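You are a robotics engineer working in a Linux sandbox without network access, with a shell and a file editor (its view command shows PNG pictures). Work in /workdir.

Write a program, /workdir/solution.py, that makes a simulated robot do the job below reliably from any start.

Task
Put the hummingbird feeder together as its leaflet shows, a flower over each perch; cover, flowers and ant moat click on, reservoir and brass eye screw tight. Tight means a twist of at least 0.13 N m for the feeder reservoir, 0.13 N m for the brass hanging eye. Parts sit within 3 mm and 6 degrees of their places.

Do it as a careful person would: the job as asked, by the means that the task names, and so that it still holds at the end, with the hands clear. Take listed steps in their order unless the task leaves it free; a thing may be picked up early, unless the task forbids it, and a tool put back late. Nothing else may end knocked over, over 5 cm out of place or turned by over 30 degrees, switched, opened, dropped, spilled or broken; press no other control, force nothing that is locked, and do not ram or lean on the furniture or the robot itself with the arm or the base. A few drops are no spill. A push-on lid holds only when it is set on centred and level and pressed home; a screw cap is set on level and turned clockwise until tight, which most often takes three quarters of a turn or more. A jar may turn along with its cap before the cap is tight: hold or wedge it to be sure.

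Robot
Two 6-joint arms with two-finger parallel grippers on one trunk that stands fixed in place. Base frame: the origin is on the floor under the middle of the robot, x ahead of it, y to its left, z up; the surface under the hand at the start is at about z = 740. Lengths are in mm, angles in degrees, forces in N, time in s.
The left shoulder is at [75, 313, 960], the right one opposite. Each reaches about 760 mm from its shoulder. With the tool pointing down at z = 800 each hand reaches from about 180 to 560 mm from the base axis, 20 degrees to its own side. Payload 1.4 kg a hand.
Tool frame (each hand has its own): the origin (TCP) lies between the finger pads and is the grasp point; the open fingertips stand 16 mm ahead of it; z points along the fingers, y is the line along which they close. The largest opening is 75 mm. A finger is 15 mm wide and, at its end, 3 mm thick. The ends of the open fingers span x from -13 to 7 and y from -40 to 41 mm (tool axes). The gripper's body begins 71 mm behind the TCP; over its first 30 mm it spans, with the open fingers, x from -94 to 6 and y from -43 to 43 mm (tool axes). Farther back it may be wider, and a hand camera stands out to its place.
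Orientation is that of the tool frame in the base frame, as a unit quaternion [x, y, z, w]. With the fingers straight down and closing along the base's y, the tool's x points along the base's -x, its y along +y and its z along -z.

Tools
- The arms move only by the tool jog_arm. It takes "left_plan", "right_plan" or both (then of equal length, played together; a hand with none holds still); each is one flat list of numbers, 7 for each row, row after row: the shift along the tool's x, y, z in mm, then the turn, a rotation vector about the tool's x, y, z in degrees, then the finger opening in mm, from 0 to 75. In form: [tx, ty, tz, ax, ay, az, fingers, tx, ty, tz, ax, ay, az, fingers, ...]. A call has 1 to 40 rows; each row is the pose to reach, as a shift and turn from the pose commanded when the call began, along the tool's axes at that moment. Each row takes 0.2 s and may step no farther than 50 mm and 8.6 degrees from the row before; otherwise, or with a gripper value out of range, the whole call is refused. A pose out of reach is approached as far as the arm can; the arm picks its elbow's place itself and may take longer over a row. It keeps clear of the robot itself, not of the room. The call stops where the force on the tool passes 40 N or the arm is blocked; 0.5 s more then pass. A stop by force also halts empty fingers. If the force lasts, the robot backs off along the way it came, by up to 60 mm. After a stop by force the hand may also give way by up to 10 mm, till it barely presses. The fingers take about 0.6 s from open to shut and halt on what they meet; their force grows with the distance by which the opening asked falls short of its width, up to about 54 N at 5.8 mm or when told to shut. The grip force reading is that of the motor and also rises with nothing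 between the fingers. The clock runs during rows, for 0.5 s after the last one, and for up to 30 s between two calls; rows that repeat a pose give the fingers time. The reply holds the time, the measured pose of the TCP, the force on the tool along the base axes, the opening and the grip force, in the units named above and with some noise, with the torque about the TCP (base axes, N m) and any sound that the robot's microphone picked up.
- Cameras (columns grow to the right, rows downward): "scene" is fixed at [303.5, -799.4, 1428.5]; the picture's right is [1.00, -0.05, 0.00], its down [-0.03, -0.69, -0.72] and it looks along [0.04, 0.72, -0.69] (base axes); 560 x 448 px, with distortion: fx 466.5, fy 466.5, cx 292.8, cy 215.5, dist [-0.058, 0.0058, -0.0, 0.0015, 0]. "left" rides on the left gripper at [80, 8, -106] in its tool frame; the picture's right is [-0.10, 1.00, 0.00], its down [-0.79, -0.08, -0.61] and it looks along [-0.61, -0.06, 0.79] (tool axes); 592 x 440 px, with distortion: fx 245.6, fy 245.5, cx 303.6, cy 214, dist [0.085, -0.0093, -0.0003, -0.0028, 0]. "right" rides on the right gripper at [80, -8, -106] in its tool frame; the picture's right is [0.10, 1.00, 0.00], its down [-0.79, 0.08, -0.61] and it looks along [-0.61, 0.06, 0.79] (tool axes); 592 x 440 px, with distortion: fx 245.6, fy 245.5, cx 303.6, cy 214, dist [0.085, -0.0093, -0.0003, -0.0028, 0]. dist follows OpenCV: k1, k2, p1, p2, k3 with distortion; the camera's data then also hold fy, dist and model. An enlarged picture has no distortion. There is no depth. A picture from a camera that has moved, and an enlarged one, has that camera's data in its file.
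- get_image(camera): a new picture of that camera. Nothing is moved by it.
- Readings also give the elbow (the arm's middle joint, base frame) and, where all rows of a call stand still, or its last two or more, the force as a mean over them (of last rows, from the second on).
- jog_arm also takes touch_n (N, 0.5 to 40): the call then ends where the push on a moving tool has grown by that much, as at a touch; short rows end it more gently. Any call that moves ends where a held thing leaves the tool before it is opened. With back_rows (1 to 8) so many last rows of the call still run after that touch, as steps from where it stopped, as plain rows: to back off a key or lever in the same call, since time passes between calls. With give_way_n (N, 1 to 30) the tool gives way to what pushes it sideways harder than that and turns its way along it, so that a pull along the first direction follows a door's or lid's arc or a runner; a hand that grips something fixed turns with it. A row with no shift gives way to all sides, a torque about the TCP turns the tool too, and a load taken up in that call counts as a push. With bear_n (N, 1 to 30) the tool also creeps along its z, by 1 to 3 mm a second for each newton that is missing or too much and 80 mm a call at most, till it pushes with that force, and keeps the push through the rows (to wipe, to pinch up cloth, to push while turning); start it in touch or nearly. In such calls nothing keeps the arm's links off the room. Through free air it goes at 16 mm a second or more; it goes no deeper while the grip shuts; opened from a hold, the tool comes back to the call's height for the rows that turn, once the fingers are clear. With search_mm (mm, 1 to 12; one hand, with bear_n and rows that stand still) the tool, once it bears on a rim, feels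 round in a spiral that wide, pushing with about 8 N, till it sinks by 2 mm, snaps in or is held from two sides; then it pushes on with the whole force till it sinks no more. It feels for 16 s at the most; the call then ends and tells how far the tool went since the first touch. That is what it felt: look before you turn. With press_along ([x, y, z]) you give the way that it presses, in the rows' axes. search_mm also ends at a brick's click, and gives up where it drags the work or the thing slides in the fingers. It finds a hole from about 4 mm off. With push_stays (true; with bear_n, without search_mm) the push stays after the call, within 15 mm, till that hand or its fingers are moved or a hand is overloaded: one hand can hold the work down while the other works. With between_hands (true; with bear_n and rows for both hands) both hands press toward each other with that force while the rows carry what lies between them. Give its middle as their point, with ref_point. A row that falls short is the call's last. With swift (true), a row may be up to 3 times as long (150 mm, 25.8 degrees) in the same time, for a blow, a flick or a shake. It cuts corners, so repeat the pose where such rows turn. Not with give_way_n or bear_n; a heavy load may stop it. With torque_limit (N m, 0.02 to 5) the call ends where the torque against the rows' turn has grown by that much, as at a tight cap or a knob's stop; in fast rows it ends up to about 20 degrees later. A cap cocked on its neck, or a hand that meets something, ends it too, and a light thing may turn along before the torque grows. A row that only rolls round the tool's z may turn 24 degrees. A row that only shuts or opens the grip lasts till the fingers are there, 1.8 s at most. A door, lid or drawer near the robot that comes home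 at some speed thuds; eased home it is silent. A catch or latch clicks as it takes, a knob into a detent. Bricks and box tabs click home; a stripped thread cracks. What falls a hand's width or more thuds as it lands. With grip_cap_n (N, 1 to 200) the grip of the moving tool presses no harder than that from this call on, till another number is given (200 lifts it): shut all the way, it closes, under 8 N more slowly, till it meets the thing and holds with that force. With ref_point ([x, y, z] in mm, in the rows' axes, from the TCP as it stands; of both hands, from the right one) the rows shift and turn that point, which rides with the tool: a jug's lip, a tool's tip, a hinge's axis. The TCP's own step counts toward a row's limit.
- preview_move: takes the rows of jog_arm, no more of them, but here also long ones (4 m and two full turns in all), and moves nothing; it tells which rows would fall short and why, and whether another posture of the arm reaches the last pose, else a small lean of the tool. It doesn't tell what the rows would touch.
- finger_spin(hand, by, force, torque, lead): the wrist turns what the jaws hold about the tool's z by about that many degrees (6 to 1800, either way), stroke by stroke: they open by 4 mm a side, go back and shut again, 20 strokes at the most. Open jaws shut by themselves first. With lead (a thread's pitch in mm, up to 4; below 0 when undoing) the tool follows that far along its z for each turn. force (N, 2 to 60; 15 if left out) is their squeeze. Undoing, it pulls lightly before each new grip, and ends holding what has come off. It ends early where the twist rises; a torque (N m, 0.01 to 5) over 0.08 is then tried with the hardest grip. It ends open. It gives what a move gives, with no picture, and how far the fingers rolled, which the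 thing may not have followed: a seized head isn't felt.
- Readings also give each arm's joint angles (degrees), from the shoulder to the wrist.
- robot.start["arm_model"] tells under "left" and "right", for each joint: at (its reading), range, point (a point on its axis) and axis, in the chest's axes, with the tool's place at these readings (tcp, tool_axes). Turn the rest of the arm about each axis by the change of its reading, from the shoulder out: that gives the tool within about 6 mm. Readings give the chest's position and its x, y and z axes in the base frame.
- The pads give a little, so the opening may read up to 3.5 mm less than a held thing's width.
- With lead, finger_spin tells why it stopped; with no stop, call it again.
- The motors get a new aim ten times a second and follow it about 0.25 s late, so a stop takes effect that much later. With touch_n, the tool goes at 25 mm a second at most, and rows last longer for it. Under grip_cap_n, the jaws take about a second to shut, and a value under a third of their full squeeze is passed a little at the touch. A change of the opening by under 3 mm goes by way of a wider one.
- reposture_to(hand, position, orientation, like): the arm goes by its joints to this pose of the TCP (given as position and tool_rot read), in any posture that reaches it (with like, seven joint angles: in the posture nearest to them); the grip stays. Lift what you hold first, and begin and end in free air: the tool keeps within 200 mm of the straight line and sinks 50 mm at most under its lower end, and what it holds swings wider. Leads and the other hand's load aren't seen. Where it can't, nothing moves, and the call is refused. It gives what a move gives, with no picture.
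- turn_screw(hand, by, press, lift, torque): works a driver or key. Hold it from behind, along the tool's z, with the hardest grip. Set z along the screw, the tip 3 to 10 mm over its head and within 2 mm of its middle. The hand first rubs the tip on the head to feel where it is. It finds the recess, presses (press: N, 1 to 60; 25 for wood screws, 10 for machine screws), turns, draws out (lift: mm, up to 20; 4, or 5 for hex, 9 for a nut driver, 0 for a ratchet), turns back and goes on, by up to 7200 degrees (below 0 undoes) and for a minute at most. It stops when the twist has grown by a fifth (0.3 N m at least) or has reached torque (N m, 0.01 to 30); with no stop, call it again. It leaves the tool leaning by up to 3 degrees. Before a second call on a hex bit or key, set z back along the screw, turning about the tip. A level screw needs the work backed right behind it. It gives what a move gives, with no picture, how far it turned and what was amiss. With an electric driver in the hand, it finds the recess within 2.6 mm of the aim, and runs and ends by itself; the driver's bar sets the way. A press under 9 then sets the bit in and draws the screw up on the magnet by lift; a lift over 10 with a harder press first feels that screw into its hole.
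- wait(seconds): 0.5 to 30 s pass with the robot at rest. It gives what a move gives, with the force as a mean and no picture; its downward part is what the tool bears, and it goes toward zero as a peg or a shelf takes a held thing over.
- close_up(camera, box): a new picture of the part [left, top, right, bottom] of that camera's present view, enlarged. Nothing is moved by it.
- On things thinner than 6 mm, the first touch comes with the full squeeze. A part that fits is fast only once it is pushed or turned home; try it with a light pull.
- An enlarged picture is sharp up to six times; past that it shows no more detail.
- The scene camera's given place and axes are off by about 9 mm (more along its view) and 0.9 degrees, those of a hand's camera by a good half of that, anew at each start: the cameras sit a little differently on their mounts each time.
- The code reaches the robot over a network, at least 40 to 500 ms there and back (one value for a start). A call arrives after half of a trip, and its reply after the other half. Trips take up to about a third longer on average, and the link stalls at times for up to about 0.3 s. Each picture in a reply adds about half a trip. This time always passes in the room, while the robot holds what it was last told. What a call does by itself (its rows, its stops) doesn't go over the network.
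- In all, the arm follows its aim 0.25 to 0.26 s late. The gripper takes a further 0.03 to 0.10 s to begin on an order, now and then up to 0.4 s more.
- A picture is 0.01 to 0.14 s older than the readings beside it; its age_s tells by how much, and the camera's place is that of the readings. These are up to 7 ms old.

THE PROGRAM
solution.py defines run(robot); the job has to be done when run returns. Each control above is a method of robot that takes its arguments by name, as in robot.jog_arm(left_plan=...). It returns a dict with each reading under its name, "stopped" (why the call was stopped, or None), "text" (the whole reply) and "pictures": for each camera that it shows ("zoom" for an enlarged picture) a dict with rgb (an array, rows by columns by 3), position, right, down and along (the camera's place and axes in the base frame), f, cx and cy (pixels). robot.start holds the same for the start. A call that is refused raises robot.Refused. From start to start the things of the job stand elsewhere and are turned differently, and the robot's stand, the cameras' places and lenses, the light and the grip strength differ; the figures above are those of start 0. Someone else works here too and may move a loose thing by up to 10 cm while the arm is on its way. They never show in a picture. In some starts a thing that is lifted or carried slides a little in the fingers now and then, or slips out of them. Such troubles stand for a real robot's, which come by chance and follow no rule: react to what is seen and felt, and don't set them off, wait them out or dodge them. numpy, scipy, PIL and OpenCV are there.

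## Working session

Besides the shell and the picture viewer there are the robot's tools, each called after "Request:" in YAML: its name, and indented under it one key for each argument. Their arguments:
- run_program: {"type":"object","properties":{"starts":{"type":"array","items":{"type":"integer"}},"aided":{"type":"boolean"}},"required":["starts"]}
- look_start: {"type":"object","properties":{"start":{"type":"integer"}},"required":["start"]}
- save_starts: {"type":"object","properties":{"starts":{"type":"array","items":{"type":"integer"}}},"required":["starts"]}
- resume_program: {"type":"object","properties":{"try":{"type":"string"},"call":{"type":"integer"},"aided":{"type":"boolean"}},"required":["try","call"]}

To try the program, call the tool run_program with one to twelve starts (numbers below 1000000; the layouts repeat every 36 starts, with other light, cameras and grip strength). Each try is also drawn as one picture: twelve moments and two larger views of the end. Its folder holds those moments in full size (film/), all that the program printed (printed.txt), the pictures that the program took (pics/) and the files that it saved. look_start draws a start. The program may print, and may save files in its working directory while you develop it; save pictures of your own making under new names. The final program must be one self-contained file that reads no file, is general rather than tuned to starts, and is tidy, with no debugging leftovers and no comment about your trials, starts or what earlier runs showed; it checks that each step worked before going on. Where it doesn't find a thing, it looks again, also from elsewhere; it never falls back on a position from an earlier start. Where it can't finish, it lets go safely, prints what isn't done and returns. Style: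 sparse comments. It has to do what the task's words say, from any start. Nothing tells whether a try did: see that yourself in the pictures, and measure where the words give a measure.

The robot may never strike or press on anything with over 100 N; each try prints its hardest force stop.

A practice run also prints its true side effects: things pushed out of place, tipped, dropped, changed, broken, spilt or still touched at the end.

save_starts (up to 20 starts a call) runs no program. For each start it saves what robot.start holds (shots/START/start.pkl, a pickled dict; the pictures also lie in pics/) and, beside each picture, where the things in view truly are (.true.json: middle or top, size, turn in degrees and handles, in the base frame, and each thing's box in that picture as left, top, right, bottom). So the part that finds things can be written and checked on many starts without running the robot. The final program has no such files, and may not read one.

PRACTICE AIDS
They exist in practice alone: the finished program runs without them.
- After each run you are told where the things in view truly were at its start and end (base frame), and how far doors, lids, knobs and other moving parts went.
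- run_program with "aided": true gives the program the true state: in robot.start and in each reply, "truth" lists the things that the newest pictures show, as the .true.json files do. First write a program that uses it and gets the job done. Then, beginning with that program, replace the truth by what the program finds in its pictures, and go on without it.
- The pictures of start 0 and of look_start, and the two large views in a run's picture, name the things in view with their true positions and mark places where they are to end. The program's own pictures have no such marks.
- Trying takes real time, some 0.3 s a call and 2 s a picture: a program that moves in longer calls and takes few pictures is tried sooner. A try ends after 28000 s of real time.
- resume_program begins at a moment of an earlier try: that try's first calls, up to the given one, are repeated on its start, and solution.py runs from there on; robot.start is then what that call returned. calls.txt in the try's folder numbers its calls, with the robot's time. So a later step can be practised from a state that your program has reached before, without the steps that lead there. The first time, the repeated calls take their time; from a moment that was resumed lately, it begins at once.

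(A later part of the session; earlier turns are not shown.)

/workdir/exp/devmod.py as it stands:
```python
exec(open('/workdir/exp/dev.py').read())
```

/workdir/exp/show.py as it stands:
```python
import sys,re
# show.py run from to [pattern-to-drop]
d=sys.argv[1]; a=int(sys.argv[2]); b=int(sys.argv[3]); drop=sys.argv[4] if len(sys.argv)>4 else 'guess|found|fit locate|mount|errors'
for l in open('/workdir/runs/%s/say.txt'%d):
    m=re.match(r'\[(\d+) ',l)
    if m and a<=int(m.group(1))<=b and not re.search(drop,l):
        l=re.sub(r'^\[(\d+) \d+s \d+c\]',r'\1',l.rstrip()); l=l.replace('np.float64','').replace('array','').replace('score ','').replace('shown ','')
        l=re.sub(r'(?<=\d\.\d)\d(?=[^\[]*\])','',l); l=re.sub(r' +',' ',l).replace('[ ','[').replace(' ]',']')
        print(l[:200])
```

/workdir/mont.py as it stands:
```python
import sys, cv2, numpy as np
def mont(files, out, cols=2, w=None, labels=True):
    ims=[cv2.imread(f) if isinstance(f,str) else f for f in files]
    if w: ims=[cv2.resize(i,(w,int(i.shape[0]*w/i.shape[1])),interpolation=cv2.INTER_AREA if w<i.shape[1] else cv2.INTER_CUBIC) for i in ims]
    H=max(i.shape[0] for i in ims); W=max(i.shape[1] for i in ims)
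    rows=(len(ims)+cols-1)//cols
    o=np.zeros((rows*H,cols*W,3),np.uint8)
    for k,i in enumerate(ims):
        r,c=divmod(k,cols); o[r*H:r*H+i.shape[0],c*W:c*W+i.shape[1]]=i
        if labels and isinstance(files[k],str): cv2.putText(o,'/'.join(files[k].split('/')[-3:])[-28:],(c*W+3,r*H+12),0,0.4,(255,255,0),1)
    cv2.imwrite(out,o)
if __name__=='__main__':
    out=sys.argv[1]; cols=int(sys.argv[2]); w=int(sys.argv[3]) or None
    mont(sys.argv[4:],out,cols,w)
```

```bash
cd /workdir && cat src/j_cell.py src/k_hands.py
```

```text
# ---------------------------------------------------------------- looking

# The places of the tool from which an arm surveys its half of the table: x, y and lean.
SURVEY = ((400, 300, 5), (260, 440, 0), (500, 440, 20), (500, 170, 20), (260, 150, 0))


class Cell:
    """The robot and what it knows of the things on the table."""

    def __init__(self, robot):
        self.robot = robot
        self.arms = [Arm(self.call, hand, robot.start) for hand in HANDS]
        self.base, self.table = Thing("base", pose(p=(0, 0, -TABLE))), None
        self.things = [Thing("robot", pose(p=(0, 0, TABLE))), self.base]
        self.stays, self.blanks, self.tried, self.used, self.working = [], [], [], [], None
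        self.snaps = self.popped = self.surveys = 0

    def loose(self, *kinds):
        return [thing for thing in self.things if thing.kind in kinds and thing.parent is None]

    def fitted(self, *kinds):
        return [thing for thing in self.things if thing.kind in kinds and thing.parent is not None]

    def call(self, name, **arguments):
        try:
            reply = getattr(self.robot, name)(**arguments)
        except self.robot.Refused as refusal:
            raise Refusal("%s was refused: %s" % (name, refusal))
        DEV.log(name, arguments, reply)  # dev
        for sound in re.findall("snap|pop", str(reply.get("heard"))):
            change = 1 if sound == "snap" else -1
            self.snaps, self.popped = self.snaps + change, max(self.popped - change, 0)
        for arm in self.arms if "left_position" in reply else ():
            arm.read(reply)
            if arm.load is not None and arm.width < min(arm.held_width - 2.5, 0.7 * arm.held_width):
                part, arm.load, arm.lost = arm.load, None, True
                part.put(raised(part.T, TABLE - part.T[2, 3]))
                raise Trouble("the %s slipped out of the fingers" % part.kind)
        return reply

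    def travel(self, arm, T, opening=75):
        """Takes an arm to a pose through free air, once the other is out of the way; empty fingers are to open this wide."""
        if self.working not in (None, arm):
            self.park(self.working)
        self.working = arm
        goal, spare = arm.angles(T)
        if spare < 1.5:
            arm.failures.append(T)
            raise Blocked("out of the %s arm's reach" % arm.hand)
        if opening < arm.opening - 3:
            arm.grip(opening)
        elif arm.load is None and room([T], arm.opening, self.things) < min(room([T], opening, self.things), 14) - 2:
            self.travel(arm, above(arm, T, 70), arm.opening)
            arm.grip(opening)
        for q in route(arm, goal, self.things):
            arm.jump(q)

    def park(self, arm):
        options = [(k, arm, [pose(DOWN, (x, y * arm.side, 990))]) for k, (x, y) in enumerate(((280, 480), (190, 560)))]
        self.travel(arm, easiest(options, 75, self.things, 25)[1][0])
        self.working = None

    def visit(self, arms, point, distance, turn=0.0):
        """Brings a camera to rest at a distance from a point."""
        arm, T = viewpoint(arms, point, distance, self.things, turn)
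        self.travel(arm, T)
        arm.rest(3, 75)
        return arm

    def close_up(self, arm, thing, spare):
        """An enlarged picture of a part, with the other parts nearby noted as hiding it."""
        view = arm.close_up(apply(thing.T, thing.shape.shell), spare)
        self.screen(view, thing)
        return view

    def others(self, thing):
        """All things but this one; the base and its cover count as one."""
        return [other for other in self.things if other is not thing
                and not ({thing.kind, other.kind} == {"base", "cover"} and thing.root is other.root)]

    def screen(self, view, thing):
        for other in self.others(thing):
            if other.shape and norm(other.middle - thing.middle) < 230:
                view.hide(other.shape, other.T, 1.5)

    def sight(self, arm, thing, reach=4.0):
        """Corrects the place of a part that is about where it is believed to be; otherwise looks around for it.

        A perch must match closely, since from above it looks much the same either way up.
        """
        view = self.close_up(arm, thing, 8 + reach)
        found = fit([view], thing.shape, first_guess(view, thing.shape, thing.T), reach, (8, 8, 3, 1.5, 1.5, 8))
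        DEV.fit(view, thing.shape, thing.T, found, thing.kind)  # dev
        if found.score > {"base": 0.68, "perch": 0.85}.get(thing.kind, 0.6):
            self.note(view, thing, found)
        elif thing is not self.base or found.shown > 0.05 or not self.fitted("moat"):
            try:
                return self.locate(arm, thing, 45)
            except Trouble:
                if thing is not self.base or found.shown > 0.35 or found.score < 0.25:
                    raise
        return view

    def track(self, arm):
        """Follows the base if it has slid a little since it was last seen. Tells whether it could."""
        base = self.base
        view = self.close_up(arm, base, 11)
        seen = base.T @ base.bias
        found = fit([view], base.shape, seen, 3, (4, 4, 0.02, 0.02, 0.02, 4))
        DEV.fit(view, base.shape, seen, found, "track")  # dev
        if found.score > 0.62:
            base.put(found.T @ inv(base.bias))
        return found.score > 0.62

    def base_fits(self, view, spare):
        """Fits of the base by the colours of all that is on it, with their worth."""
        base = self.base
        members = [(part.shape, inv(base.T) @ part.T) for part in [base] + self.fitted("perch", "flower", "moat")]
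        T = best_cover(view, members, base.T, spare)
        fits = [fit([view], base.shape, T, reach, (12, 12, 18, 5, 5, 10), 9) for reach in (3, 10)]
        DEV.say("  guess base", gap(base.T, T), [round(found.score, 2) for found in fits])  # dev
        return [(found.score * min(1, found.shown / 0.25) + 0.45, found) for found in fits]

    def part_fits(self, view, thing, spare):
        """Fits of a part to its edges nearby and to the patches of its colour, with their worth."""
        shape, valid = thing.shape, unhidden(view, self.things)
        rivals = [other for other in self.loose(*SHAPES) if alike(other, thing)]
        patches = blobs(view, shape.colour, unhidden(view, self.things, shape.colour))
        valid = np.any([valid] + patches, 0)

        def is_own(T):
            return min(rivals, key=lambda other: norm(other.middle - apply(T, shape.middle))) is thing

        guesses, results = [], []
        for blob in patches:
            matches = match_blob(view, blob, valid, shape, rests_at(view, blob, thing.kind, self.things))
            by_rest = {round(T[2, 3]): (overlap, T) for overlap, T in matches[::-1] if overlap > 0.3}
            guesses += [(overlap, T) for overlap, T in by_rest.values() if is_own(T)]
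        starts = [(T, 3 + shape.radius / 9) for _, T in sorted(guesses, key=lambda guess: -guess[0])[:5]]
        starts += [(best_edges(view, shape, thing.T @ pose(rot_z(turn)), min(spare, 30)), 2.5)
                   for turn in range(0, 60, 12 if thing.kind == "flower" else 60)]
        for T, reach in starts:
            tilt = 8 if shape.radius < 35 else 4
            found = fit([view], shape, T, reach, (12, 12, 2 + shape.radius / 8, tilt, tilt, 10), 9)
            drawn = (view.silhouette(shape, found.T) > 0) & valid
            overlap = max([(drawn & blob).sum() / (drawn | blob).sum() for blob in patches] + [0.5 * (shape.colour == "clear")])
            low = lowest(shape, found.T)
            afloat = max(-low if self.is_propped(thing, found.T) else abs(low), 4) - 4
            DEV.say("  guess", "z %.1f -> score %.2f overlap %.2f low %.1f" % (T[2, 3] - TABLE, found.score, overlap, low))  # dev
            if is_own(found.T):
                results.append((found.score * min(1, found.shown / 0.3) + overlap - afloat / 20, found))
        return results

    def is_propped(self, thing, T):
        """Whether a part at this pose may rest on something other than the table."""
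        points = apply(T, thing.shape.shell)
        return any(other.distance(points).min() < 5 for other in self.others(thing) if other.kind != "robot")

    def locate(self, arm, thing, spare):
        """Finds anew how a loose part lies, within spare of where it is believed to be."""
        view = self.close_up(arm, thing, spare)
        results = self.base_fits(view, spare) if thing is self.base else self.part_fits(view, thing, spare)
        worth, found = max(results, key=lambda result: result[0], default=(0, Fit(thing.T)))
        DEV.fit(view, thing.shape, thing.T, found, "locate " + thing.kind)  # dev
        if worth < 1.05:
            raise Trouble("the %s is not where it was" % thing.kind)
        if thing.kind == "cover":
            found.T = turned_to_holes(view, found.T)
        found.T = nearest_turn(thing.kind, found.T, thing.T)
        thing.stay = thing.stay if self.table is None else None
        self.note(view, thing, found)
        return view

    def note(self, view, thing, found):
        """Takes a fit as a part's place and, if it stands level, learns the arm's errors from it."""
        level = thing.kind != "perch" and found.T[2, 2] > 0.975
        if level and thing.kind in ("base", "cover", "moat") and found.score > 0.75 and found.shown > 0.4:
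            if thing.stay is None:
                thing.stay = Stay(thing.kind, found.T)
                self.stays = self.stays[:1] + self.stays[1:][-14:] + [thing.stay]
            thing.stay.add(view, found)
            calibrate(self.arms, self.stays, 3 if self.table is None else 1)
            before, view.T = view.T, view.arm.camera(view.bent)
            found.T = view.T @ inv(before) @ found.T
        rest = levelled(found.T) if level else found.T
        low = lowest(thing.shape, rest)
        on_table = thing is self.base or abs(low) < 4 and not (low > 0 and self.is_propped(thing, rest))
        thing.put(found.blend(raised(rest, -low), (99, 99, 0.6 if on_table else 99, *[0.25 if level else 9] * 2, 99)))
        thing.examined, thing.bias = True, inv(thing.T) @ found.T

    def examine(self, thing):
        """Goes to look at a loose part and at those right beside it."""
        for attempt in range(3):
            expected, turn = thing.middle, (0, -50, 50)[(self.surveys - 1 + thing.looks) % 3]
            try:
                arm = self.visit(self.arms, expected, 150 + 1.2 * thing.shape.radius, turn)
                self.locate(arm, thing, 40)
                if norm(thing.middle - expected) < 25:
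                    break
            except Trouble:
                thing.looks += 1
                if attempt:
                    self.blanks.append(Thing(thing.kind, thing.T))
                    raise
        for other in self.loose(*SHAPES):
            if not other.examined and thing.distance(other.middle) < other.shape.radius + 30:
                with contextlib.suppress(Trouble):
                    self.locate(arm, other, 25)
        return arm

    def tour(self):
        """Pictures of the whole table; each tour takes them from other places than the last."""
        views, aside = [], (0, 1, -1)[self.surveys % 3]
        self.surveys += 1
        for arm in sorted(self.arms, key=lambda arm: arm is not self.working):
            for x, y, lean in SURVEY:
                T = pose(rot_y(-lean) @ rot_z(25 * aside) @ DOWN, (x, y * arm.side - 35 * aside, 980))
                if room([T], 75, self.things) > 20 and arm.angles(T)[1] > 2:
                    with contextlib.suppress(Blocked):
                        self.travel(arm, T)
                        arm.rest(2, 75)
                        if arm.mount is arm.given_mount:
                            find_mount(arm)
                        views.append(arm.picture())
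        return views

    def find_base(self, views):
        base, guesses = self.base, [(1, self.base.T)] * (self.table is not None)
        for view in views:
            valid = unhidden(view, self.loose("leaflet"))
            for blob in blobs(view, "red", valid):
                for overlap, T in match_blob(view, blob, valid, base.shape, resting_poses("base"))[:1]:
                    if overlap > (0.3 if self.fitted("cover") else 0.45):
                        found = fit([view], base.shape, T, 14, (25, 25, 25, 6, 6, 10))
                        guesses.append((overlap * found.score ** 2 * found.shown ** 0.5, T))
        DEV.say("base guesses", [(round(w, 2), T[:2, 3].round()) for w, T in sorted(guesses, key=lambda g: -g[0])])  # dev
        for _, T in sorted(guesses, key=lambda guess: -guess[0])[:4]:
            base.put(nearest_turn("base", T, base.T))
            base.stay = None
            with contextlib.suppress(Trouble):
                arm = self.visit(self.arms, base.middle, 300)
                self.locate(arm, base, 50)
                return arm
        raise Trouble("the base is not to be seen")

    def tune(self):
        """Learns the errors of both arms by looking at the base from several sides. A last look shows that it stood still."""
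        base, arms = self.base, sorted(self.arms, key=lambda arm: arm is not self.working)
        for arm in arms:
            for distance, turn in ((240, 80), (240, -80), (320, 20), (210, 0)):
                with contextlib.suppress(Trouble):
                    self.locate(self.visit([arm], base.middle, distance, turn), base, 40)
            DEV.say("errors", arm.hand, arm.errors)  # dev
        self.locate(self.visit(arms[:1], base.middle, 270, -35), base, 40)
        if any(norm((arm.camera(bent) @ seen - base.T)[:2, 3]) > 10
               for stay in self.stays for arm, bent, seen, _ in stay.sightings):
            raise Trouble("the base has been moved")

    def find_loose(self, views, kinds, table, earlier):
        """Replaces the loose parts of these kinds, and the furniture, by what the views show or was seen earlier."""
        self.things = [thing for thing in self.things if thing.kind == "robot" or thing.root is self.base] + table.things
        found = detect(views, kinds, self.things, table)
        for old in earlier:
            same = [entry for entry in found if alike(entry[1], old) and norm(entry[1].middle - old.middle) < 22]
            found = [entry for entry in found if entry not in same]
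            found.append((0.06 + sum(weight for weight, _ in same), Thing(old.kind, old.T)))
        for kind in kinds:
            ranked = [(weight * 0.3 ** sum(blank.kind == kind and norm(blank.middle - thing.middle) < 25
                                           for blank in self.blanks), thing) for weight, thing in found if thing.kind == kind]
            ranked.sort(key=lambda entry: -entry[0])
            DEV.say("found", kind, [(round(w, 2), t.middle.round()) for w, t in ranked[:COUNTS[kind] + 1]])  # dev
            self.things += [thing for _, thing in ranked[:COUNTS[kind] - len(self.fitted(kind))]]

    def survey(self):
< truncated lines 275-284 >
        self.find_loose(views, ["reservoir"], Table(views), earlier)
        arm = self.find_base(views)
        if self.table is None:
            self.tune()
        else:
            self.audit(arm)
        for view in views:
            view.T = view.arm.camera(view.bent)
        self.table = Table(views)
        self.find_loose(views, [kind for kind in ORDER if len(self.fitted(kind)) < COUNTS[kind]], self.table, earlier)
        for part in self.loose("reservoir"):
            if part.T[2, 2] < 0.9:
                with contextlib.suppress(Trouble):
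                    self.examine(part)
        DEV.survey(self)  # dev

    def shows(self, view, part):
        """Whether a part is seen at its place; None if that is hidden or unclear. A perch askew is noted for pressing."""
        view.unhide()
        self.screen(view, part)
        shown, share = presence(view, part.shape, part.T, view.open)
        if part.kind == "reservoir" or part.kind == "perch" and share > 0.2:
            found = fit([view], part.shape, first_guess(view, part.shape, part.T), 3, (3, 3, 3, 3, 3, 3))
            DEV.fit(view, part.shape, part.T, found, "seated " + part.kind)  # dev
            shown, share = found.shown / 2, found.score - 0.12
            if part.kind == "perch" and found.shown > 0.3 and (found.score < 0.85 or gap(part.T, found.T)[2] > 4.2):
                part.firm = part.pressed
        DEV.say("  shows", part.kind, "%.2f %.2f" % (shown, share))  # dev
        return None if shown < 0.15 or 0.35 < share < 0.5 else bool(share > 0.4)

    def audit(self, arm):
        """Looks which seats of the feeder are taken, and corrects what is believed. Firm parts get a second chance."""
        self.sight(arm, self.base, 8)
        view = arm.close_up(apply(self.base.T, np.vstack([circle(110, 20), circle(30, 225)])))
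        for kind in ORDER[1:]:
            for parent, seat in itertools.product([self.base] if kind == "perch" else self.fitted(SEATS[kind][0]),
                                                  SEATS[kind][1]):
                known = [part for part in self.fitted(kind) if norm((part.pose - seat)[:2, 3]) < 9]
                part = known[0] if known else Thing(kind, seat)
                part.parent = parent
                covered_up = any(other.parent is part for other in self.things) or kind == "gasket" and self.fitted("reservoir")
                seen = None if covered_up else self.shows(view, part)
                if seen and not known:
                    part.firm = kind == "gasket"
                    self.things.append(part)
                part.misses = 0 if seen else part.misses + (seen is False)
                if known and part.misses > part.firm:
                    self.things.remove(part)

    def turn_of(self, view, parts):
        """How far a ring of parts on the feeder is turned from where it is believed to be."""
        T, ring = self.base.T, joined([(part.shape, inv(self.base.T) @ part.T) for part in parts])
        found = fit([view], ring, best_cover(view, [(ring, np.eye(4))], T, 5), 2, (3, 3, 1, 0.5, 0.5, 4))
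        DEV.fit(view, ring, T, found, "ring " + parts[0].kind)  # dev
        return gap(T, found.T)[5]

    def measure_cover(self, arm):
        """Finds how far the cover is turned on the base, by its flowers and the perches or else by its holes."""
        cover, flowers = self.fitted("cover")[0], self.fitted("flower")
        view = self.sight(arm, self.base)
        view.unhide()
        if flowers:
            view = arm.close_up(apply(self.base.T, circle(110, 20)))
            for part in self.fitted("reservoir", "moat"):
                view.hide(part.shape, part.T, 1.5)
            turn = self.turn_of(view, flowers)
            view.hide(cover.shape, cover.T, 1.0)
            turn -= self.turn_of(view, self.fitted("perch"))
        else:
            found = fit([view], cover.shape, turned_to_holes(view, cover.T), 1.5, (0.3, 0.3, 0.3, 0.2, 0.2, 2))
            DEV.fit(view, cover.shape, cover.T, found, "holes")  # dev
            turn = gap(cover.T, found.T)[5]
        self.seat_cover(cover, wrap(heading(cover.pose[:, 0]) + turn, 90))
        DEV.say("cover turn %.1f" % heading(cover.pose[:, 0]))  # dev
        return heading(cover.pose[:, 0])

    def seat_cover(self, cover, turn):
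        cover.parent, cover.hand, cover.pose = self.base, None, pose(rot_z(turn), SEATS["cover"][1][0][:3, 3])
        self.base.shape = joined([(SHAPES["base"], np.eye(4)), (cover.shape, cover.pose)])
# ---------------------------------------------------------------- handling

# By how much a part may turn about its own axis as the fingers close on it.
TWISTS = {"base": (8, 16, 28), "flower": (10, 25), "perch": (15, 30, 60)}


class Hands(Cell):
    """Taking, carrying and setting down."""

    def check_hold(self, arm, proper=None):
        """Finds how the load sits in the fingers, also if it has slid, swung or turned into a proper grasp."""
        part = arm.load
        view = self.close_up(arm, part, 14)
        view.T = arm.eye

        def best_of(starts, reach):
            return max((fit([view], part.shape, first_guess(view, part.shape, T), reach, (2, 1, 1.5, 2, 4, 2)) for T in starts),
                       key=lambda found: found.score)

        best = best_of([between(part.pose, inv(proper.T), k) for k in (0, 0.5, 1)] if proper else [part.pose], 3)
        if best.score < 0.68:
            down = unit(-arm.T[2, :3] * (1, 0, 1))
            starts = [shifted(part.pose, by * down) for by in (-9, -4.5, 4.5, 9, 13.5, 18)]
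            starts += [shifted(part.pose, by * np.cross(down, (0, 1, 0))) for by in (-5, 5)]
            starts += [pose(rot_y(turn)) @ part.pose for turn in (-36, -24, -12, 12, 24, 36)]
            starts += [part.pose @ pose(rot_z(side * turn)) for turn in TWISTS.get(part.kind, ()) for side in (-1, 1)]
            other = best_of(starts, 4)
            DEV.say("  hold %.2f, other %.2f" % (best.score, other.score), gap(part.pose, other.T))  # dev
            best = other if other.score > max(best.score + 0.15, 0.62) else best
        if part.kind == "cover":
            best.T = turned_to_holes(view, best.T)
        DEV.fit(view, part.shape, part.pose, best, "held " + part.kind)  # dev
        if best.score > 0.52:
            part.pose = best.T
        return best.score > 0.52 or part is self.base and best.shown < 0.1

    def take(self, part, plan):
        """From just behind a grasp, closes on a part and lifts it."""
        arm, grasp = plan.arm, plan.grasp
        stand_off = np.clip(22 - apply(inv(grasp.T), part.shape.shell)[:, 2].min(), 12, 45)
        at = part.T @ grasp.T
        arm.failures.append(at)
        arm.glide(backed(at, stand_off), rest=1)
        arm.settle(backed(at, stand_off), 2.0, tries=2)
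        self.sight(arm, part)
        if norm(gap(at, part.T @ grasp.T)) > 8:
            self.withdraw(arm)
            return False
        at = part.T @ grasp.T
        self.used.append((part.kind, grasp.T))
        arm.glide(at, 8)
        if arm.settle(at, 1.2, tries=4, rise=1.0) > 4.5:
            DEV.say("did not arrive", gap(arm.T, at))  # dev
            part.examined = False
            self.withdraw(arm)
            return False
        DEV.say("at grasp", gap(arm.T, at))  # dev
        DEV.fit(self.close_up(arm, part, 14), part.shape, part.T, Fit(part.T), "at", True)  # dev
        arm.grip(0)
        DEV.say("gripped %.1f of %.1f" % (arm.width, grasp.width))  # dev
        part.examined, part.stay = False, None
        if abs(arm.width + 0.8 - grasp.width) > (5 if grasp.proper else 3.5) or arm.width < 1.5:
            arm.grip(plan.opening)
            self.withdraw(arm)
            return False
        part.sources.append(part.T)
        part.put(part.T, hand=arm)
        part.pose[1, 3] -= apply(part.pose, grasp.T[:3, 3])[1]
        arm.load, arm.held_width = part, arm.width
        arm.glide(above(arm, arm.T, 45), 15, rest=1)
        if self.check_hold(arm, grasp.proper):
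            arm.failures.pop()
            return True
        arm.glide(raised(at, 4), 8, rest=1)
        self.let_go(arm, 14)
        self.withdraw(arm)
        return False

    def withdraw(self, arm):
        arm.glide(way_out(arm, arm.T, max(arm.width, 0), self.things), 15, rest=1)

    def let_go(self, arm, extra=10):
        """Opens the fingers, with no push left in the arm."""
        part = arm.load
        arm.push(0, (0, 0, 0), 2)
        if part is not None:
            part.put(part.T)
        arm.load = None
        arm.grip(arm.width + extra)

    def set_down(self, arm, goal):
        part = arm.load
        self.travel(arm, above(arm, goal @ inv(part.pose), 35))
        arm.rest(2)
        self.check_hold(arm)
        there = goal @ inv(part.pose)
        arm.glide(raised(there, 6), 10, rest=1)
        arm.settle(raised(there, 6), 2.0, tries=2)
        arm.glide(raised(arm.T, there[2, 3] - arm.T[2, 3] - 2), 2.5, rest=1)
        DEV.say("set down", part.kind, goal[:2, 3].round(), gap(goal, part.T), arm.force)  # dev
        self.let_go(arm, 14)
        part.examined, part.stay = False, None
        self.withdraw(arm)

    def stops(self, part, every_rest=False, taboo=()):
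        taboo = list(taboo) + [self.base.T] * (part is not self.base)
        return stopovers(part, free_spots(self.table, part, self.things, taboo), every_rest)

    def plan(self, part, goals):
        """The next move that brings a part toward one of its goals, and the stops if it ends at one.

        A grasp costs more with each use since the last part went on.
        """
        used = np.reshape([T for kind, T in self.used if kind == part.kind], (-1, 4, 4))
        proper = [grasp._replace(cost=grasp.cost + 2 * nearness(used, grasp.T, 0.3, 2.5).sum())
                  for grasp in grasps_of(part, self.things)]

        @functools.lru_cache(None)
        def priced_stops(every_rest):
            stops, falls = self.stops(part, every_rest)
            costs = remaining_costs(self.arms, part, proper, stops, falls, goals, self.things)
            costs += 4 * (falls < np.arange(len(falls)))
            return stops, costs + sum(6 * nearness(stops[falls], T) for T in part.sources + [part.T])

        best, via = choose(self.arms, part, proper, goals, self.things), None
        for enough, every_rest, askew in ((DETOUR + 2, False, False), (1e9, True, False), (3 * DETOUR, False, True),
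                                          (1e9, True, True)):
            limit = best.cost if best else np.inf
            if limit > enough:
                stops, costs = priced_stops(every_rest)
                options = skewed_grasps(self.arms, part, proper, self.things) if askew else proper
                detour = options and choose(self.arms, part, options, stops, self.things, costs, limit)
                if detour:
                    best, via = detour, (stops, 2 * costs)
        if best is None:
            raise Stuck("no way was found to take the %s" % part.kind)
        DEV.plan(part, best, via)  # dev
        return best, via

    def fetch(self, part, goals):
        """Takes a part, by way of the table if need be. Returns the arm and the goal that it is held for."""
        for attempt in range(8):
            if attempt == 0 or not part.examined:
                self.examine(part)
            plan, via = self.plan(part, goals)
            arm, planned = plan.arm, part.T
            try:
                self.travel(arm, backed(planned @ plan.grasp.T, 55), plan.opening)
            except Blocked:
                arm.failures.append(backed(planned @ plan.grasp.T, 40))
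                continue
            arm.rest(3, plan.opening)
            self.sight(arm, part)
            change = gap(planned @ plan.grasp.T, part.T @ plan.grasp.T)
            if norm(change[:3]) > 12 or norm(change[3:]) > 15 or strain(arm, (part.T @ plan.grasp.T)[None]) == np.inf:
                continue
            if self.take(part, plan):
                goal = None if via else best_goal(arm, goals, self.things, need=0.6 if part.kind == "perch" else -0.5)
                if goal is not None:
                    return arm, goal
                self.set_aside(arm, via)
            else:
                part.looks += 1
        raise Trouble("the %s could not be taken" % part.kind)

    def set_aside(self, arm, via=None):
        """Sets the load down on the table, at one of the stops given if it can."""
        part = arm.load
        goal = None
        for drop in (0, 4) * bool(via):
            goal = best_goal(arm, raised(via[0], drop), self.things, via[1]) if goal is None else goal
        for drop, every_rest in itertools.product((0, 4, 9), (False, True)):
            if goal is None:
                stops = raised(self.stops(part, every_rest)[0], drop)
                goal = best_goal(arm, stops, self.things, norm(stops[:, :3, 3] - part.middle, axis=1) / 150)
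        self.set_down(arm, raised(part.sources[-1], 4) if goal is None else goal)

    def make_room(self, part, spare):
        """Sets aside the part that lies nearest to another, if that is within spare. The tall reservoir needs more room."""
        shell = apply(part.T, part.shape.shell)
        gaps = {other: other.distance(shell).min() - 14 * (other.kind == "reservoir")
                for other in self.loose(*ORDER) if other is not part}
        if min(gaps.values(), default=spare) < spare:
            other = min(gaps, key=gaps.get)
            DEV.say("make room", other.kind, gaps[other])  # dev
            self.set_down(*self.fetch(other, self.stops(other, taboo=[part.T])[0]))

    def move_base(self, period, cost_of, unease=0.0):
        """Brings the base to the place that costs least, clearing that first.

        Its turn there matters up to a period. To stay costs unease more.
        """
        base = self.base
        if cost_of(base.T[None])[0] + unease < DETOUR + 2:
            return
        places = work_places(self.table, base, self.things, range(0, period, max(15, period // 12)))
        costs = cost_of(np.array([T for T, _, _ in places])) + [crowding for _, crowding, _ in places]
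        costs[0] += unease
        for k in np.argsort(costs)[:25]:
            T, _, blocking = places[k]
            if k == 0 or costs[k] == np.inf:
                break
            goals = np.array([T @ pose(rot_z(a)) for a in range(0, 360, period)])
            staying = [thing for thing in self.things if thing not in blocking]
            if choose(self.arms, base, grasps_of(base, staying), goals, staying, 0.0):
                DEV.say("move base", T[:2, 3], "%.1f for %.1f" % (costs[k], costs[0]), [b.kind for b in blocking])  # dev
                for part in blocking:
                    self.set_down(*self.fetch(part, self.stops(part, taboo=[T])[0]))
                self.set_down(*self.fetch(base, goals))
                self.examine(base)
                return
        DEV.say("base stays %.1f" % costs[0])  # dev
```

```bash
cd /workdir && cat exp/rv.py && grep -n "did not find" runs/050_start127/say.txt | head -3 && python3 exp/show.py 050_start127 755 785 | cut -c1-220 | head -50; ls runs/050_start127/dbg | sed -n 1,3p; ls runs/050_start127/dbg | awk -F_ '$1>=755 && $1<=790' | tr '\n' ' '
```

```text
import sys; sys.path.insert(0,'/workdir/exp')
from devmod import *
def views_of(run,calls,cell):
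    V=load_views(run); notes={k['call']:k for name,tag,k in load_log('/workdir/runs/'+run) if name=='note' and tag=='view'}
    out=[]
    for n in calls:
        k=notes[n]; arm=[a for a in cell.arms if a.hand==k['hand']][0]
        v=view_of(V[n],arm.balance); v.T=k['T']; eye=inv(k['tool'])@k['T']
        v.hand=[(fingers(max(k['width'],0)),inv(eye)),(PALM,inv(eye))]; v.unhide(); v.arm=arm; v.bent=k['bent']; v.call=n; v.truth=V[n][2].get('truth',[]); v.tool=k['tool']; out.append(v)
    return out
def state(run,n):
    fs=sorted(int(re.findall(r'state_(\d+)',f)[0]) for f in glob.glob('/workdir/runs/%s/state_*.pkl'%run))
    return DEV.load(None,'%s/state_%d.pkl'%(run,max([k for k in fs if k<=n],default=fs[0])))
def sheet(ims,cols=4,w=400,f='/workdir/tmp/m.png'):
    ims=[cv2.resize(i,(w,w*3//4),interpolation=cv2.INTER_AREA) for i in ims]; ims+=[0*ims[0]]*(-len(ims)%cols)
    cv2.imwrite(f,np.vstack([np.hstack(ims[i:i+cols]) for i in range(0,len(ims),cols)]))
186:[350 406s 39c] TROUBLE the perch did not find its hole enter:128 < fit_part:170 < step:386 < assemble:425
291:[602 691s 54c] TROUBLE the perch did not find its hole enter:128 < fit_part:170 < step:386 < assemble:425
403:[879 1021s 69c] TROUBLE the perch did not find its hole enter:128 < fit_part:170 < step:386 < assemble:425
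757 at grasp [0.9 -0.5 0.1 -0.7 -0.4 -0.1]
759 gripped 13.0 of 14.0
761 fit held perch 0.90 0.67 [0.5 0.0 -0.0 0.0 0.1 -0.5]
765 fit held perch 0.94 0.67 [-0.2 0.0 0.1 -0.0 -0.0 0.2]
766 fit base 0.94 0.50 [-1.0 1.8 -0.6 0.4 -0.0 -0.1]
769 fit base 0.95 0.55 [-0.9 0.4 0.0 0.2 0.0 0.0]
775 peck perch [0. 0.] rise -0.0 [0.4 1.0 2.4] [-0.1 -0.0 0.4] [-0.0 0.1 0.1] F [-0.9 -1.6 4.]
779 fit track 0.84 0.55 [-0.0 0.0 0. 0. 0. 0.1]
785 peck perch [0.7 0.] rise -0.3 [0.9 0.6 1.6] [0.5 -0.0 0.3] [0.5 -0.1 0.1] F [-0.3 -2.2 3.7]
049_locate_base.jpg
052_locate_base.jpg
055_locate_base.jpg
758_at.jpg 761_held_perch.jpg 765_held_perch.jpg 766_base.jpg 769_base.jpg 779_track.jpg 789_held_perch.jpg 790_track.jpg 
```

```bash
cd /workdir && grep -n "perch" src/c_parts.py src/i_plan.py | cut -c1-200; cat src/f_arm.py | sed -n 1,110p
```

```text
src/c_parts.py:17:    "perch": Shape("green", [box((-6.9, 6.9), (-6.9, 6.9), (0, 13.8), 1.4), box((-4.05, 4.05), (-4.05, 4.05), (-11.5, 2), 0.8),
src/c_parts.py:78:    "perch": [Block((-7, 7), (-7, 7), (0, 14)), Block((-4, 4), (-4, 4), (-12, 0)),
src/c_parts.py:92:COUNTS = {"base": 1, "cover": 1, "perch": 4, "flower": 4, "gasket": 1, "reservoir": 1, "moat": 1, "eye": 1}
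src/c_parts.py:94:SYMMETRY = {"base": 90, "cover": 90, "perch": 360, "flower": 60, "gasket": 0, "reservoir": 0, "moat": 0, "eye": 180}
src/c_parts.py:95:ORDER = ("cover", "perch", "flower", "gasket", "reservoir", "moat", "eye")
src/c_parts.py:97:TURN_STEPS = {"cover": 90, "perch": 360, "flower": 20, "gasket": 15, "reservoir": 15, "moat": 15, "eye": 10}
src/c_parts.py:103:    "perch": ("base", [T @ pose(p=(69, 0, 16.5)) for T in QUARTERS]),
src/c_parts.py:111:ENTRY = {"cover": 6.8, "perch": 11.5, "flower": 9, "gasket": 19, "reservoir": 13, "moat": 9, "eye": 8}
src/i_plan.py:196:        "perch": [Hold(pose(rot_z(a), (x, 0, 7)), 14, (12, 15), (x - 3) ** 2 / 25, full) for a in ends for x in (2.5, 5, 7.5)]
src/i_plan.py:222:    """What it costs that the camera sees a part's seat at a low angle, or a perch's from across the cover."""
src/i_plan.py:224:    return (max(angle_between(camera, UP) - (38 if kind == "perch" and camera[0] < 0 else 48), 0) / 8) ** 2
src/i_plan.py:269:    """The room at a seat, less what a perch needs to feel for its hole beside the cover."""
src/i_plan.py:270:    return place_room(goal, grasp, things) - 1.2 * (kind == "perch")
src/i_plan.py:405:    """What it costs to fit these parts, the perches on these seats, with the base at these poses."""
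src/i_plan.py:408:    for grasp in itertools.compress(grasps("perch"), off_table(resting_poses("perch")[:1], grasps("perch"))):
src/i_plan.py:409:        if not grasp.rough and seat_room("perch", base.T @ SEATS["perch"][1][0], grasp, feeder) > 1:
src/i_plan.py:412:    perches = [part.middle for part in parts if part.kind == "perch"]
src/i_plan.py:413:    blind = np.array([[blindness("perch", grasp)] for grasp in options.values()])
src/i_plan.py:415:                    + remoteness(arm, perches).sum() / max(len(perches), 1) for arm in arms], 0)
src/i_plan.py:418:        if part.kind != "perch":
# ---------------------------------------------------------------- the arms

# Per joint, in degrees: how far it trails its command, its least step, its play and its sag per N m.
FRICTION = np.array([0.35, 1.35, 0.95, 1.1, 1.0, 0.8])
LEAST_STEP = np.array([0.1, 0.2, 0.2, 0.06, 0.06, 0.15])
PLAY = np.array([0.16, 0.065, 0.01, 0.03, 0.13, 0.08])
SAG = np.array([0, 0.025, 0, 0.55, 0.5, 0])
STIFFNESS = np.radians([80, 80, 80, 10, 10, 10])
# Spread of what differs from start to start: joint offsets, camera mount, shoulder mount.
ERROR_SPREAD = np.array([0.5, 0.6, 0.6, 2.4, 1.0, 2.4, 0.5, 0.5, 0.7, 0.2, 0.2, 0.2, 10, 6, 3, 0.45, 0.4, 0.1])


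class Trouble(Exception):
    """A step did not work out."""


class Refusal(Trouble):
    """The robot did not accept a call."""


class Blocked(Trouble):
    """An arm could not go where it was sent."""


class Stuck(Trouble):
    """There is no plan for a step."""


def read_pose(reply, hand):
    return pose(Rotation.from_quat(reply[hand + "_tool_rot"]).as_matrix(), reply[hand + "_position"])


def between(A, B, share):
    return nudged(A, gap(A, B) * share)


class Arm:
    """One arm. q is what its motors read, aim what they were told, T where its tool truly is.

    Its failures are the poses at which something went wrong; plans avoid them.
    """

    def __init__(self, call, hand, start):
        self.call, self.hand = call, hand
        self.side = MIRROR[hand][1]
        self.shoulder = SHOULDER * MIRROR[hand][:3]
        self.errors, self.play = np.zeros(18), np.zeros(6)
        self.q = self.aim = np.array(start[hand + "_joint angles"])[JOINTS]
        self.lens = View(start["pictures"][hand])
        self.given_mount = self.mount = inv(read_pose(start, hand)) @ self.lens.T
        self.balance = np.ones(3)
        self.opening, self.load, self.held_width, self.lost = 75.0, None, 0.0, True
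        self.failures = []
        self.read(start)

    def read(self, reply):
        q = np.array(reply[self.hand + "_joint angles"])[JOINTS]
        T, axes, places = forward(self.hand, q)
        weight = 1 / np.array([0.12, 0.12, 0.12, 0.05, 0.05, 0.05])
        slope = leverage(axes, places, T[:3, 3]) * weight[:, None]
        miss = gap(T, read_pose(reply, self.hand)) * weight
        self.moved_to(q + np.linalg.solve(slope.T @ slope + np.eye(6) / 0.04 ** 2, slope.T @ miss))
        self.width = reply[self.hand + "_width"]
        self.force = np.array(reply[self.hand + "_wrist_force"])
        self.torque = np.array(reply[self.hand + "_ft_torque"])

    def moved_to(self, q):
        self.play = np.clip(self.play + q - self.q, -PLAY, PLAY)
        self.q = q

    @property
    def stand(self):
        return nudged(pose(p=self.shoulder), self.errors[12:]) @ pose(p=-self.shoulder)

    @property
    def bent(self):
        return self.q + SAG * gravity(self.hand, self.q) - self.play

    @property
    def T(self):
        return self.tool(self.bent)

    @property
    def eye(self):
        return nudged(self.mount, self.errors[6:12])

    def tool(self, bent):
        return self.stand @ forward(self.hand, bent + self.errors[:6])[0]

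    def camera(self, bent):
        return self.tool(bent) @ self.eye

    def angles(self, T):
        """Motor angles for true poses, and their distance from the limits."""
        q, spare = inverse(self.hand, inv(self.stand) @ T)
        q = q - self.errors[:6] - SAG * gravity(self.hand, q)
        return q, np.minimum(spare + 2, np.minimum(q - LIMITS[:, 0], LIMITS[:, 1] - q).min(-1))

    def jump(self, q):
        """Goes by the joints through free air; this also makes the aim known again."""
        aim = q + FRICTION * np.clip((q - self.q) / 2, -1, 1)
        T = forward(self.hand, aim)[0]
        try:
            reply = self.call("reposture_to", hand=self.hand, position=T[:3, 3].tolist(), like=np.insert(aim, 2, 0).tolist(),
                              orientation=Rotation.from_matrix(T[:3, :3]).as_quat().tolist())
            self.aim, self.lost = aim, bool(reply["stopped"])
        except Refusal:
            DEV.say("refused", self.q, q)  # dev
            self.lost = False
            self.steer([aim, aim])
```

```bash
cd /workdir && D=runs/050_start127/dbg; python3 mont.py tmp/m.png 2 760 $D/765_held_perch.jpg $D/769_base.jpg $D/789_held_perch.jpg $D/790_track.jpg; sed -n 5,30p src/c_parts.py | cut -c1-200
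```

```text
def square(x, half, z):
    return [(x - half, -half, z), (x + half, -half, z), (x + half, half, z), (x - half, half, z)]


SHAPES = {
    "base": Shape("red", [lathe([(0, 0), (59, 0), (59, 28), (55.8, 28)] + arc(53.8, 5, 2, 0, -90) + [(0, 3)], 72)]
                  + [placed(box((57.5, 79.5), (-10.5, 10.5), (0, 16.5)), T) for T in QUARTERS],
                  [apply(T, square(69, 4.5, 16.5)) for T in QUARTERS]),
    "cover": Shape("red", [lathe([(7.9, 0), (55, 0), (55, 7.2), (59.5, 7.2), (59.5, 10.3), (57, 12.5), (21, 12.5),
                                  (21, 33), (15.4, 33), (15.4, 14.9), (7.9, 14.9), (7.9, 0)], 72)],
                   [apply(T, circle(5, 12.5, 41, 20)) for T in QUARTERS]),
    "perch": Shape("green", [box((-6.9, 6.9), (-6.9, 6.9), (0, 13.8), 1.4), box((-4.05, 4.05), (-4.05, 4.05), (-11.5, 2), 0.8),
                             box((0, 35), (-2.85, 2.85), (3, 8.7), 1.2),
                             placed(lathe(arc(0, -12, 3, -90, 0) + arc(0, 12, 3, 0, 90), 12), pose(rot_x(90), (35, 0, 5.8)))],
                   creases=False),
    "flower": Shape("yellow", [lathe([(0, 0), (3.5, 0), (4.5, 1), (4.5, 9), (9, 9), (10.5, 12.5, 0.4), (11.3, 15.3, 2),
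                                      (13, 20.9, 1.6), (12.9, 21, 1.6), (2, 16.9), (0, 16.9)], 48, 6)],
                    [circle(2, 17.2, n=12)]),
    "gasket": Shape("black", [lathe([(8, 0), (14.5, 0), (14.5, 5.6), (8, 5.6), (8, 0)])]),
    "reservoir": Shape("clear", [lathe([(0, 0), (14.2, 0), (14.2, 19.3), (27.7, 39.2)] + arc(22.1, 109.1, 5.6, 0, 90)
                                       + [(8, 114.7), (8, 124), (0, 124)])],
                       [circle(28, z, n=48) for z in (53.8, 73.5, 93.3)]),
    "moat": Shape("red", [lathe([(0, 0), (16, 0), (16, 12), (23.1, 12), (26.5, 34), (23.4, 34), (20.5, 14), (7, 14),
                                 (7, 34), (3, 34), (3, 41), (2, 42), (0, 42)])]),
    "eye": Shape("brass", [lathe([(0, 0), (8.85, 0), (8.85, 10), (4, 13), (0, 13)], 32),
```

View /workdir/tmp/m.png

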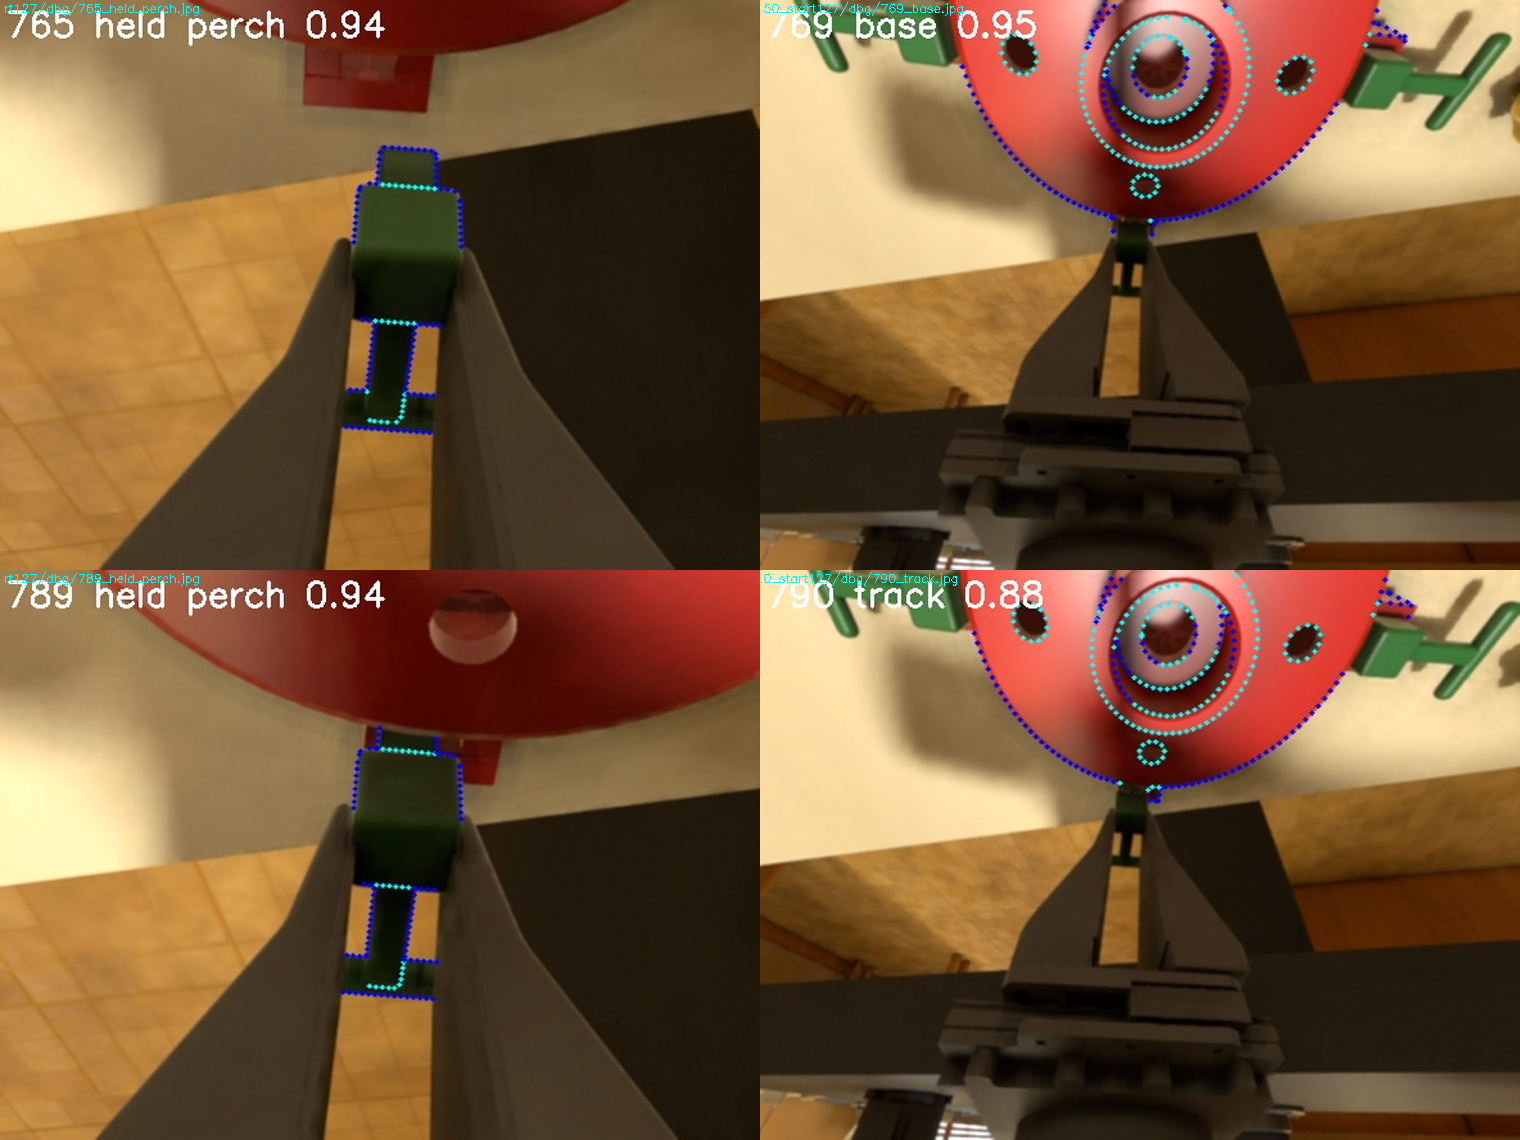

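```bash
cd /workdir && grep -n "def blend" -A14 src/d_vision.py; grep -n "def fit" -A12 exp/dev*.py dev*.py 2>/dev/null | head -50; python3 exp/show.py 050_start127 766 880 'fit' | cut -c1-200
```

```text
193:    def blend(self, T, spread):
194-        """The pose that best agrees with the fit and with T, which is known to within spread."""
195-        prior = np.diag(1.0 / np.square(spread))
196-        return nudged(self.T, np.linalg.solve(self.info + prior, prior @ gap(self.T, T)))
197-
198-
199-def fit(views, shapes, T, reach=4.0, slack=(8, 8, 8, 10, 10, 10), rounds=7):
200-    """Moves a shape until its edges lie on those of the views; slack is how far off T may be.
201-
202-    A glossy rim makes a part look thinner or thicker, so the outline may also swell by some tenths of a mm.
203-    """
204-    prior, anchor, swell = np.diag(1.0 / np.square(np.r_[slack, 0.2])), T, 0.0
205-    for n in range(rounds):
206-        late = n >= rounds - 3
207-        matches = []
exp/dev.py:22:    def fit(s,view,shape,T0,found,tag,quiet=False):
exp/dev.py-23-        if not (quiet or s.quiet): s.say('fit',tag,'score %.2f shown %.2f'%(found.score,found.shown),gap(T0,found.T))
exp/dev.py-24-        os.makedirs('dbg',exist_ok=True); cv2.imwrite('dbg/%03d_%s.jpg'%(view.call,tag.replace(' ','_')),draw(view,shape,found.T,txt='%d %s %.2f'%(view.call,tag,found.score)))
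exp/dev.py-25-    def view(s,v): v.call=s.n; s.note('view',call=s.n,T=v.T,bent=v.bent,hand=v.arm.hand,tool=v.arm.T,width=v.arm.width)
exp/dev.py-26-    def save(s,cell,name='state'):
exp/dev.py-27-        r=cell.robot; cell.robot=None; cs=[a.call for a in cell.arms]
exp/dev.py-28-        for a in cell.arms: a.call=None
exp/dev.py-29-        pickle.dump((s.n,cell),open('%s_%d.pkl'%(name,s.n),'wb')); cell.robot=r
exp/dev.py-30-        for a,c in zip(cell.arms,cs): a.call=c
exp/dev.py-31-    def load(s,robot,f):
exp/dev.py-32-        s.n,cell=pickle.load(open('/workdir/runs/'+f,'rb')); cell.robot=robot
exp/dev.py-33-        for a in cell.arms: a.call=cell.call; a.__dict__.setdefault('failures',[])
exp/dev.py-34-        cell.__dict__.setdefault('tried',[])
775 peck perch [0. 0.] rise -0.0 [0.4 1.0 2.4] [-0.1 -0.0 0.4] [-0.0 0.1 0.1] F [-0.9 -1.6 4.]
785 peck perch [0.7 0.] rise -0.3 [0.9 0.6 1.6] [0.5 -0.0 0.3] [0.5 -0.1 0.1] F [-0.3 -2.2 3.7]
797 peck perch [1.2 -0.2] rise -0.2 [2.2 1.5 4.4] [1.3 -0.3 0.2] [1. -0.4 0.1] F [-1.7 -2.7 2.7]
807 peck perch [-0.2 0.5] rise -0.1 [1.0 2.6 5.0] [-0.0 0.4 0.3] [-0.1 0.4 0.2] F [0.1 -2.1 2.6]
816 peck perch [0.2 -1.] rise -0.1 [0.9 0.6 3.8] [0.0 -0.8 0.4] [-0.2 -1.0 0.0] F [-1.6 -3.4 3.1]
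827 peck perch [1.2 0.5] rise 0.1 [2.2 2.6 4.5] [1.6 1.5 0.5] [1.6 1.4 0.4] F [-0.7 -1.5 4.1]
837 peck perch [1.5 -0.5] rise 0.1 [2.7 1.6 4.4] [1.8 -0.2 0.4] [1.7 -0.3 0.3] F [-0.9 -1.8 3.7]
846 peck perch [0.5 1.] rise 0.4 [1.1 2.5 3.7] [0.4 1.0 0.8] [0.2 1.0 0.6] F [-2.4 -2.4 4.4]
856 peck perch [1. -1.5] rise 0.6 [2.3 1.0 6.2] [1.0 -1.1 0.8] [1.1 -1.1 0.7] F [-1.5 -0.2 3.6]
865 peck perch [-3.2 0.7] rise 0.9 [-2.6 1.4 1.9] [-2.8 0.9 1.1] [-2.9 0.7 0.9] F [-1.3 -3.1 5.5]
876 peck perch [-0.2 -1.2] rise -0.5 [0.5 0.6 3.5] [-0.4 -1.0 -0.0] [-0.3 -0.9 -0.4] F [-0.3 -0.3 7.2]
```

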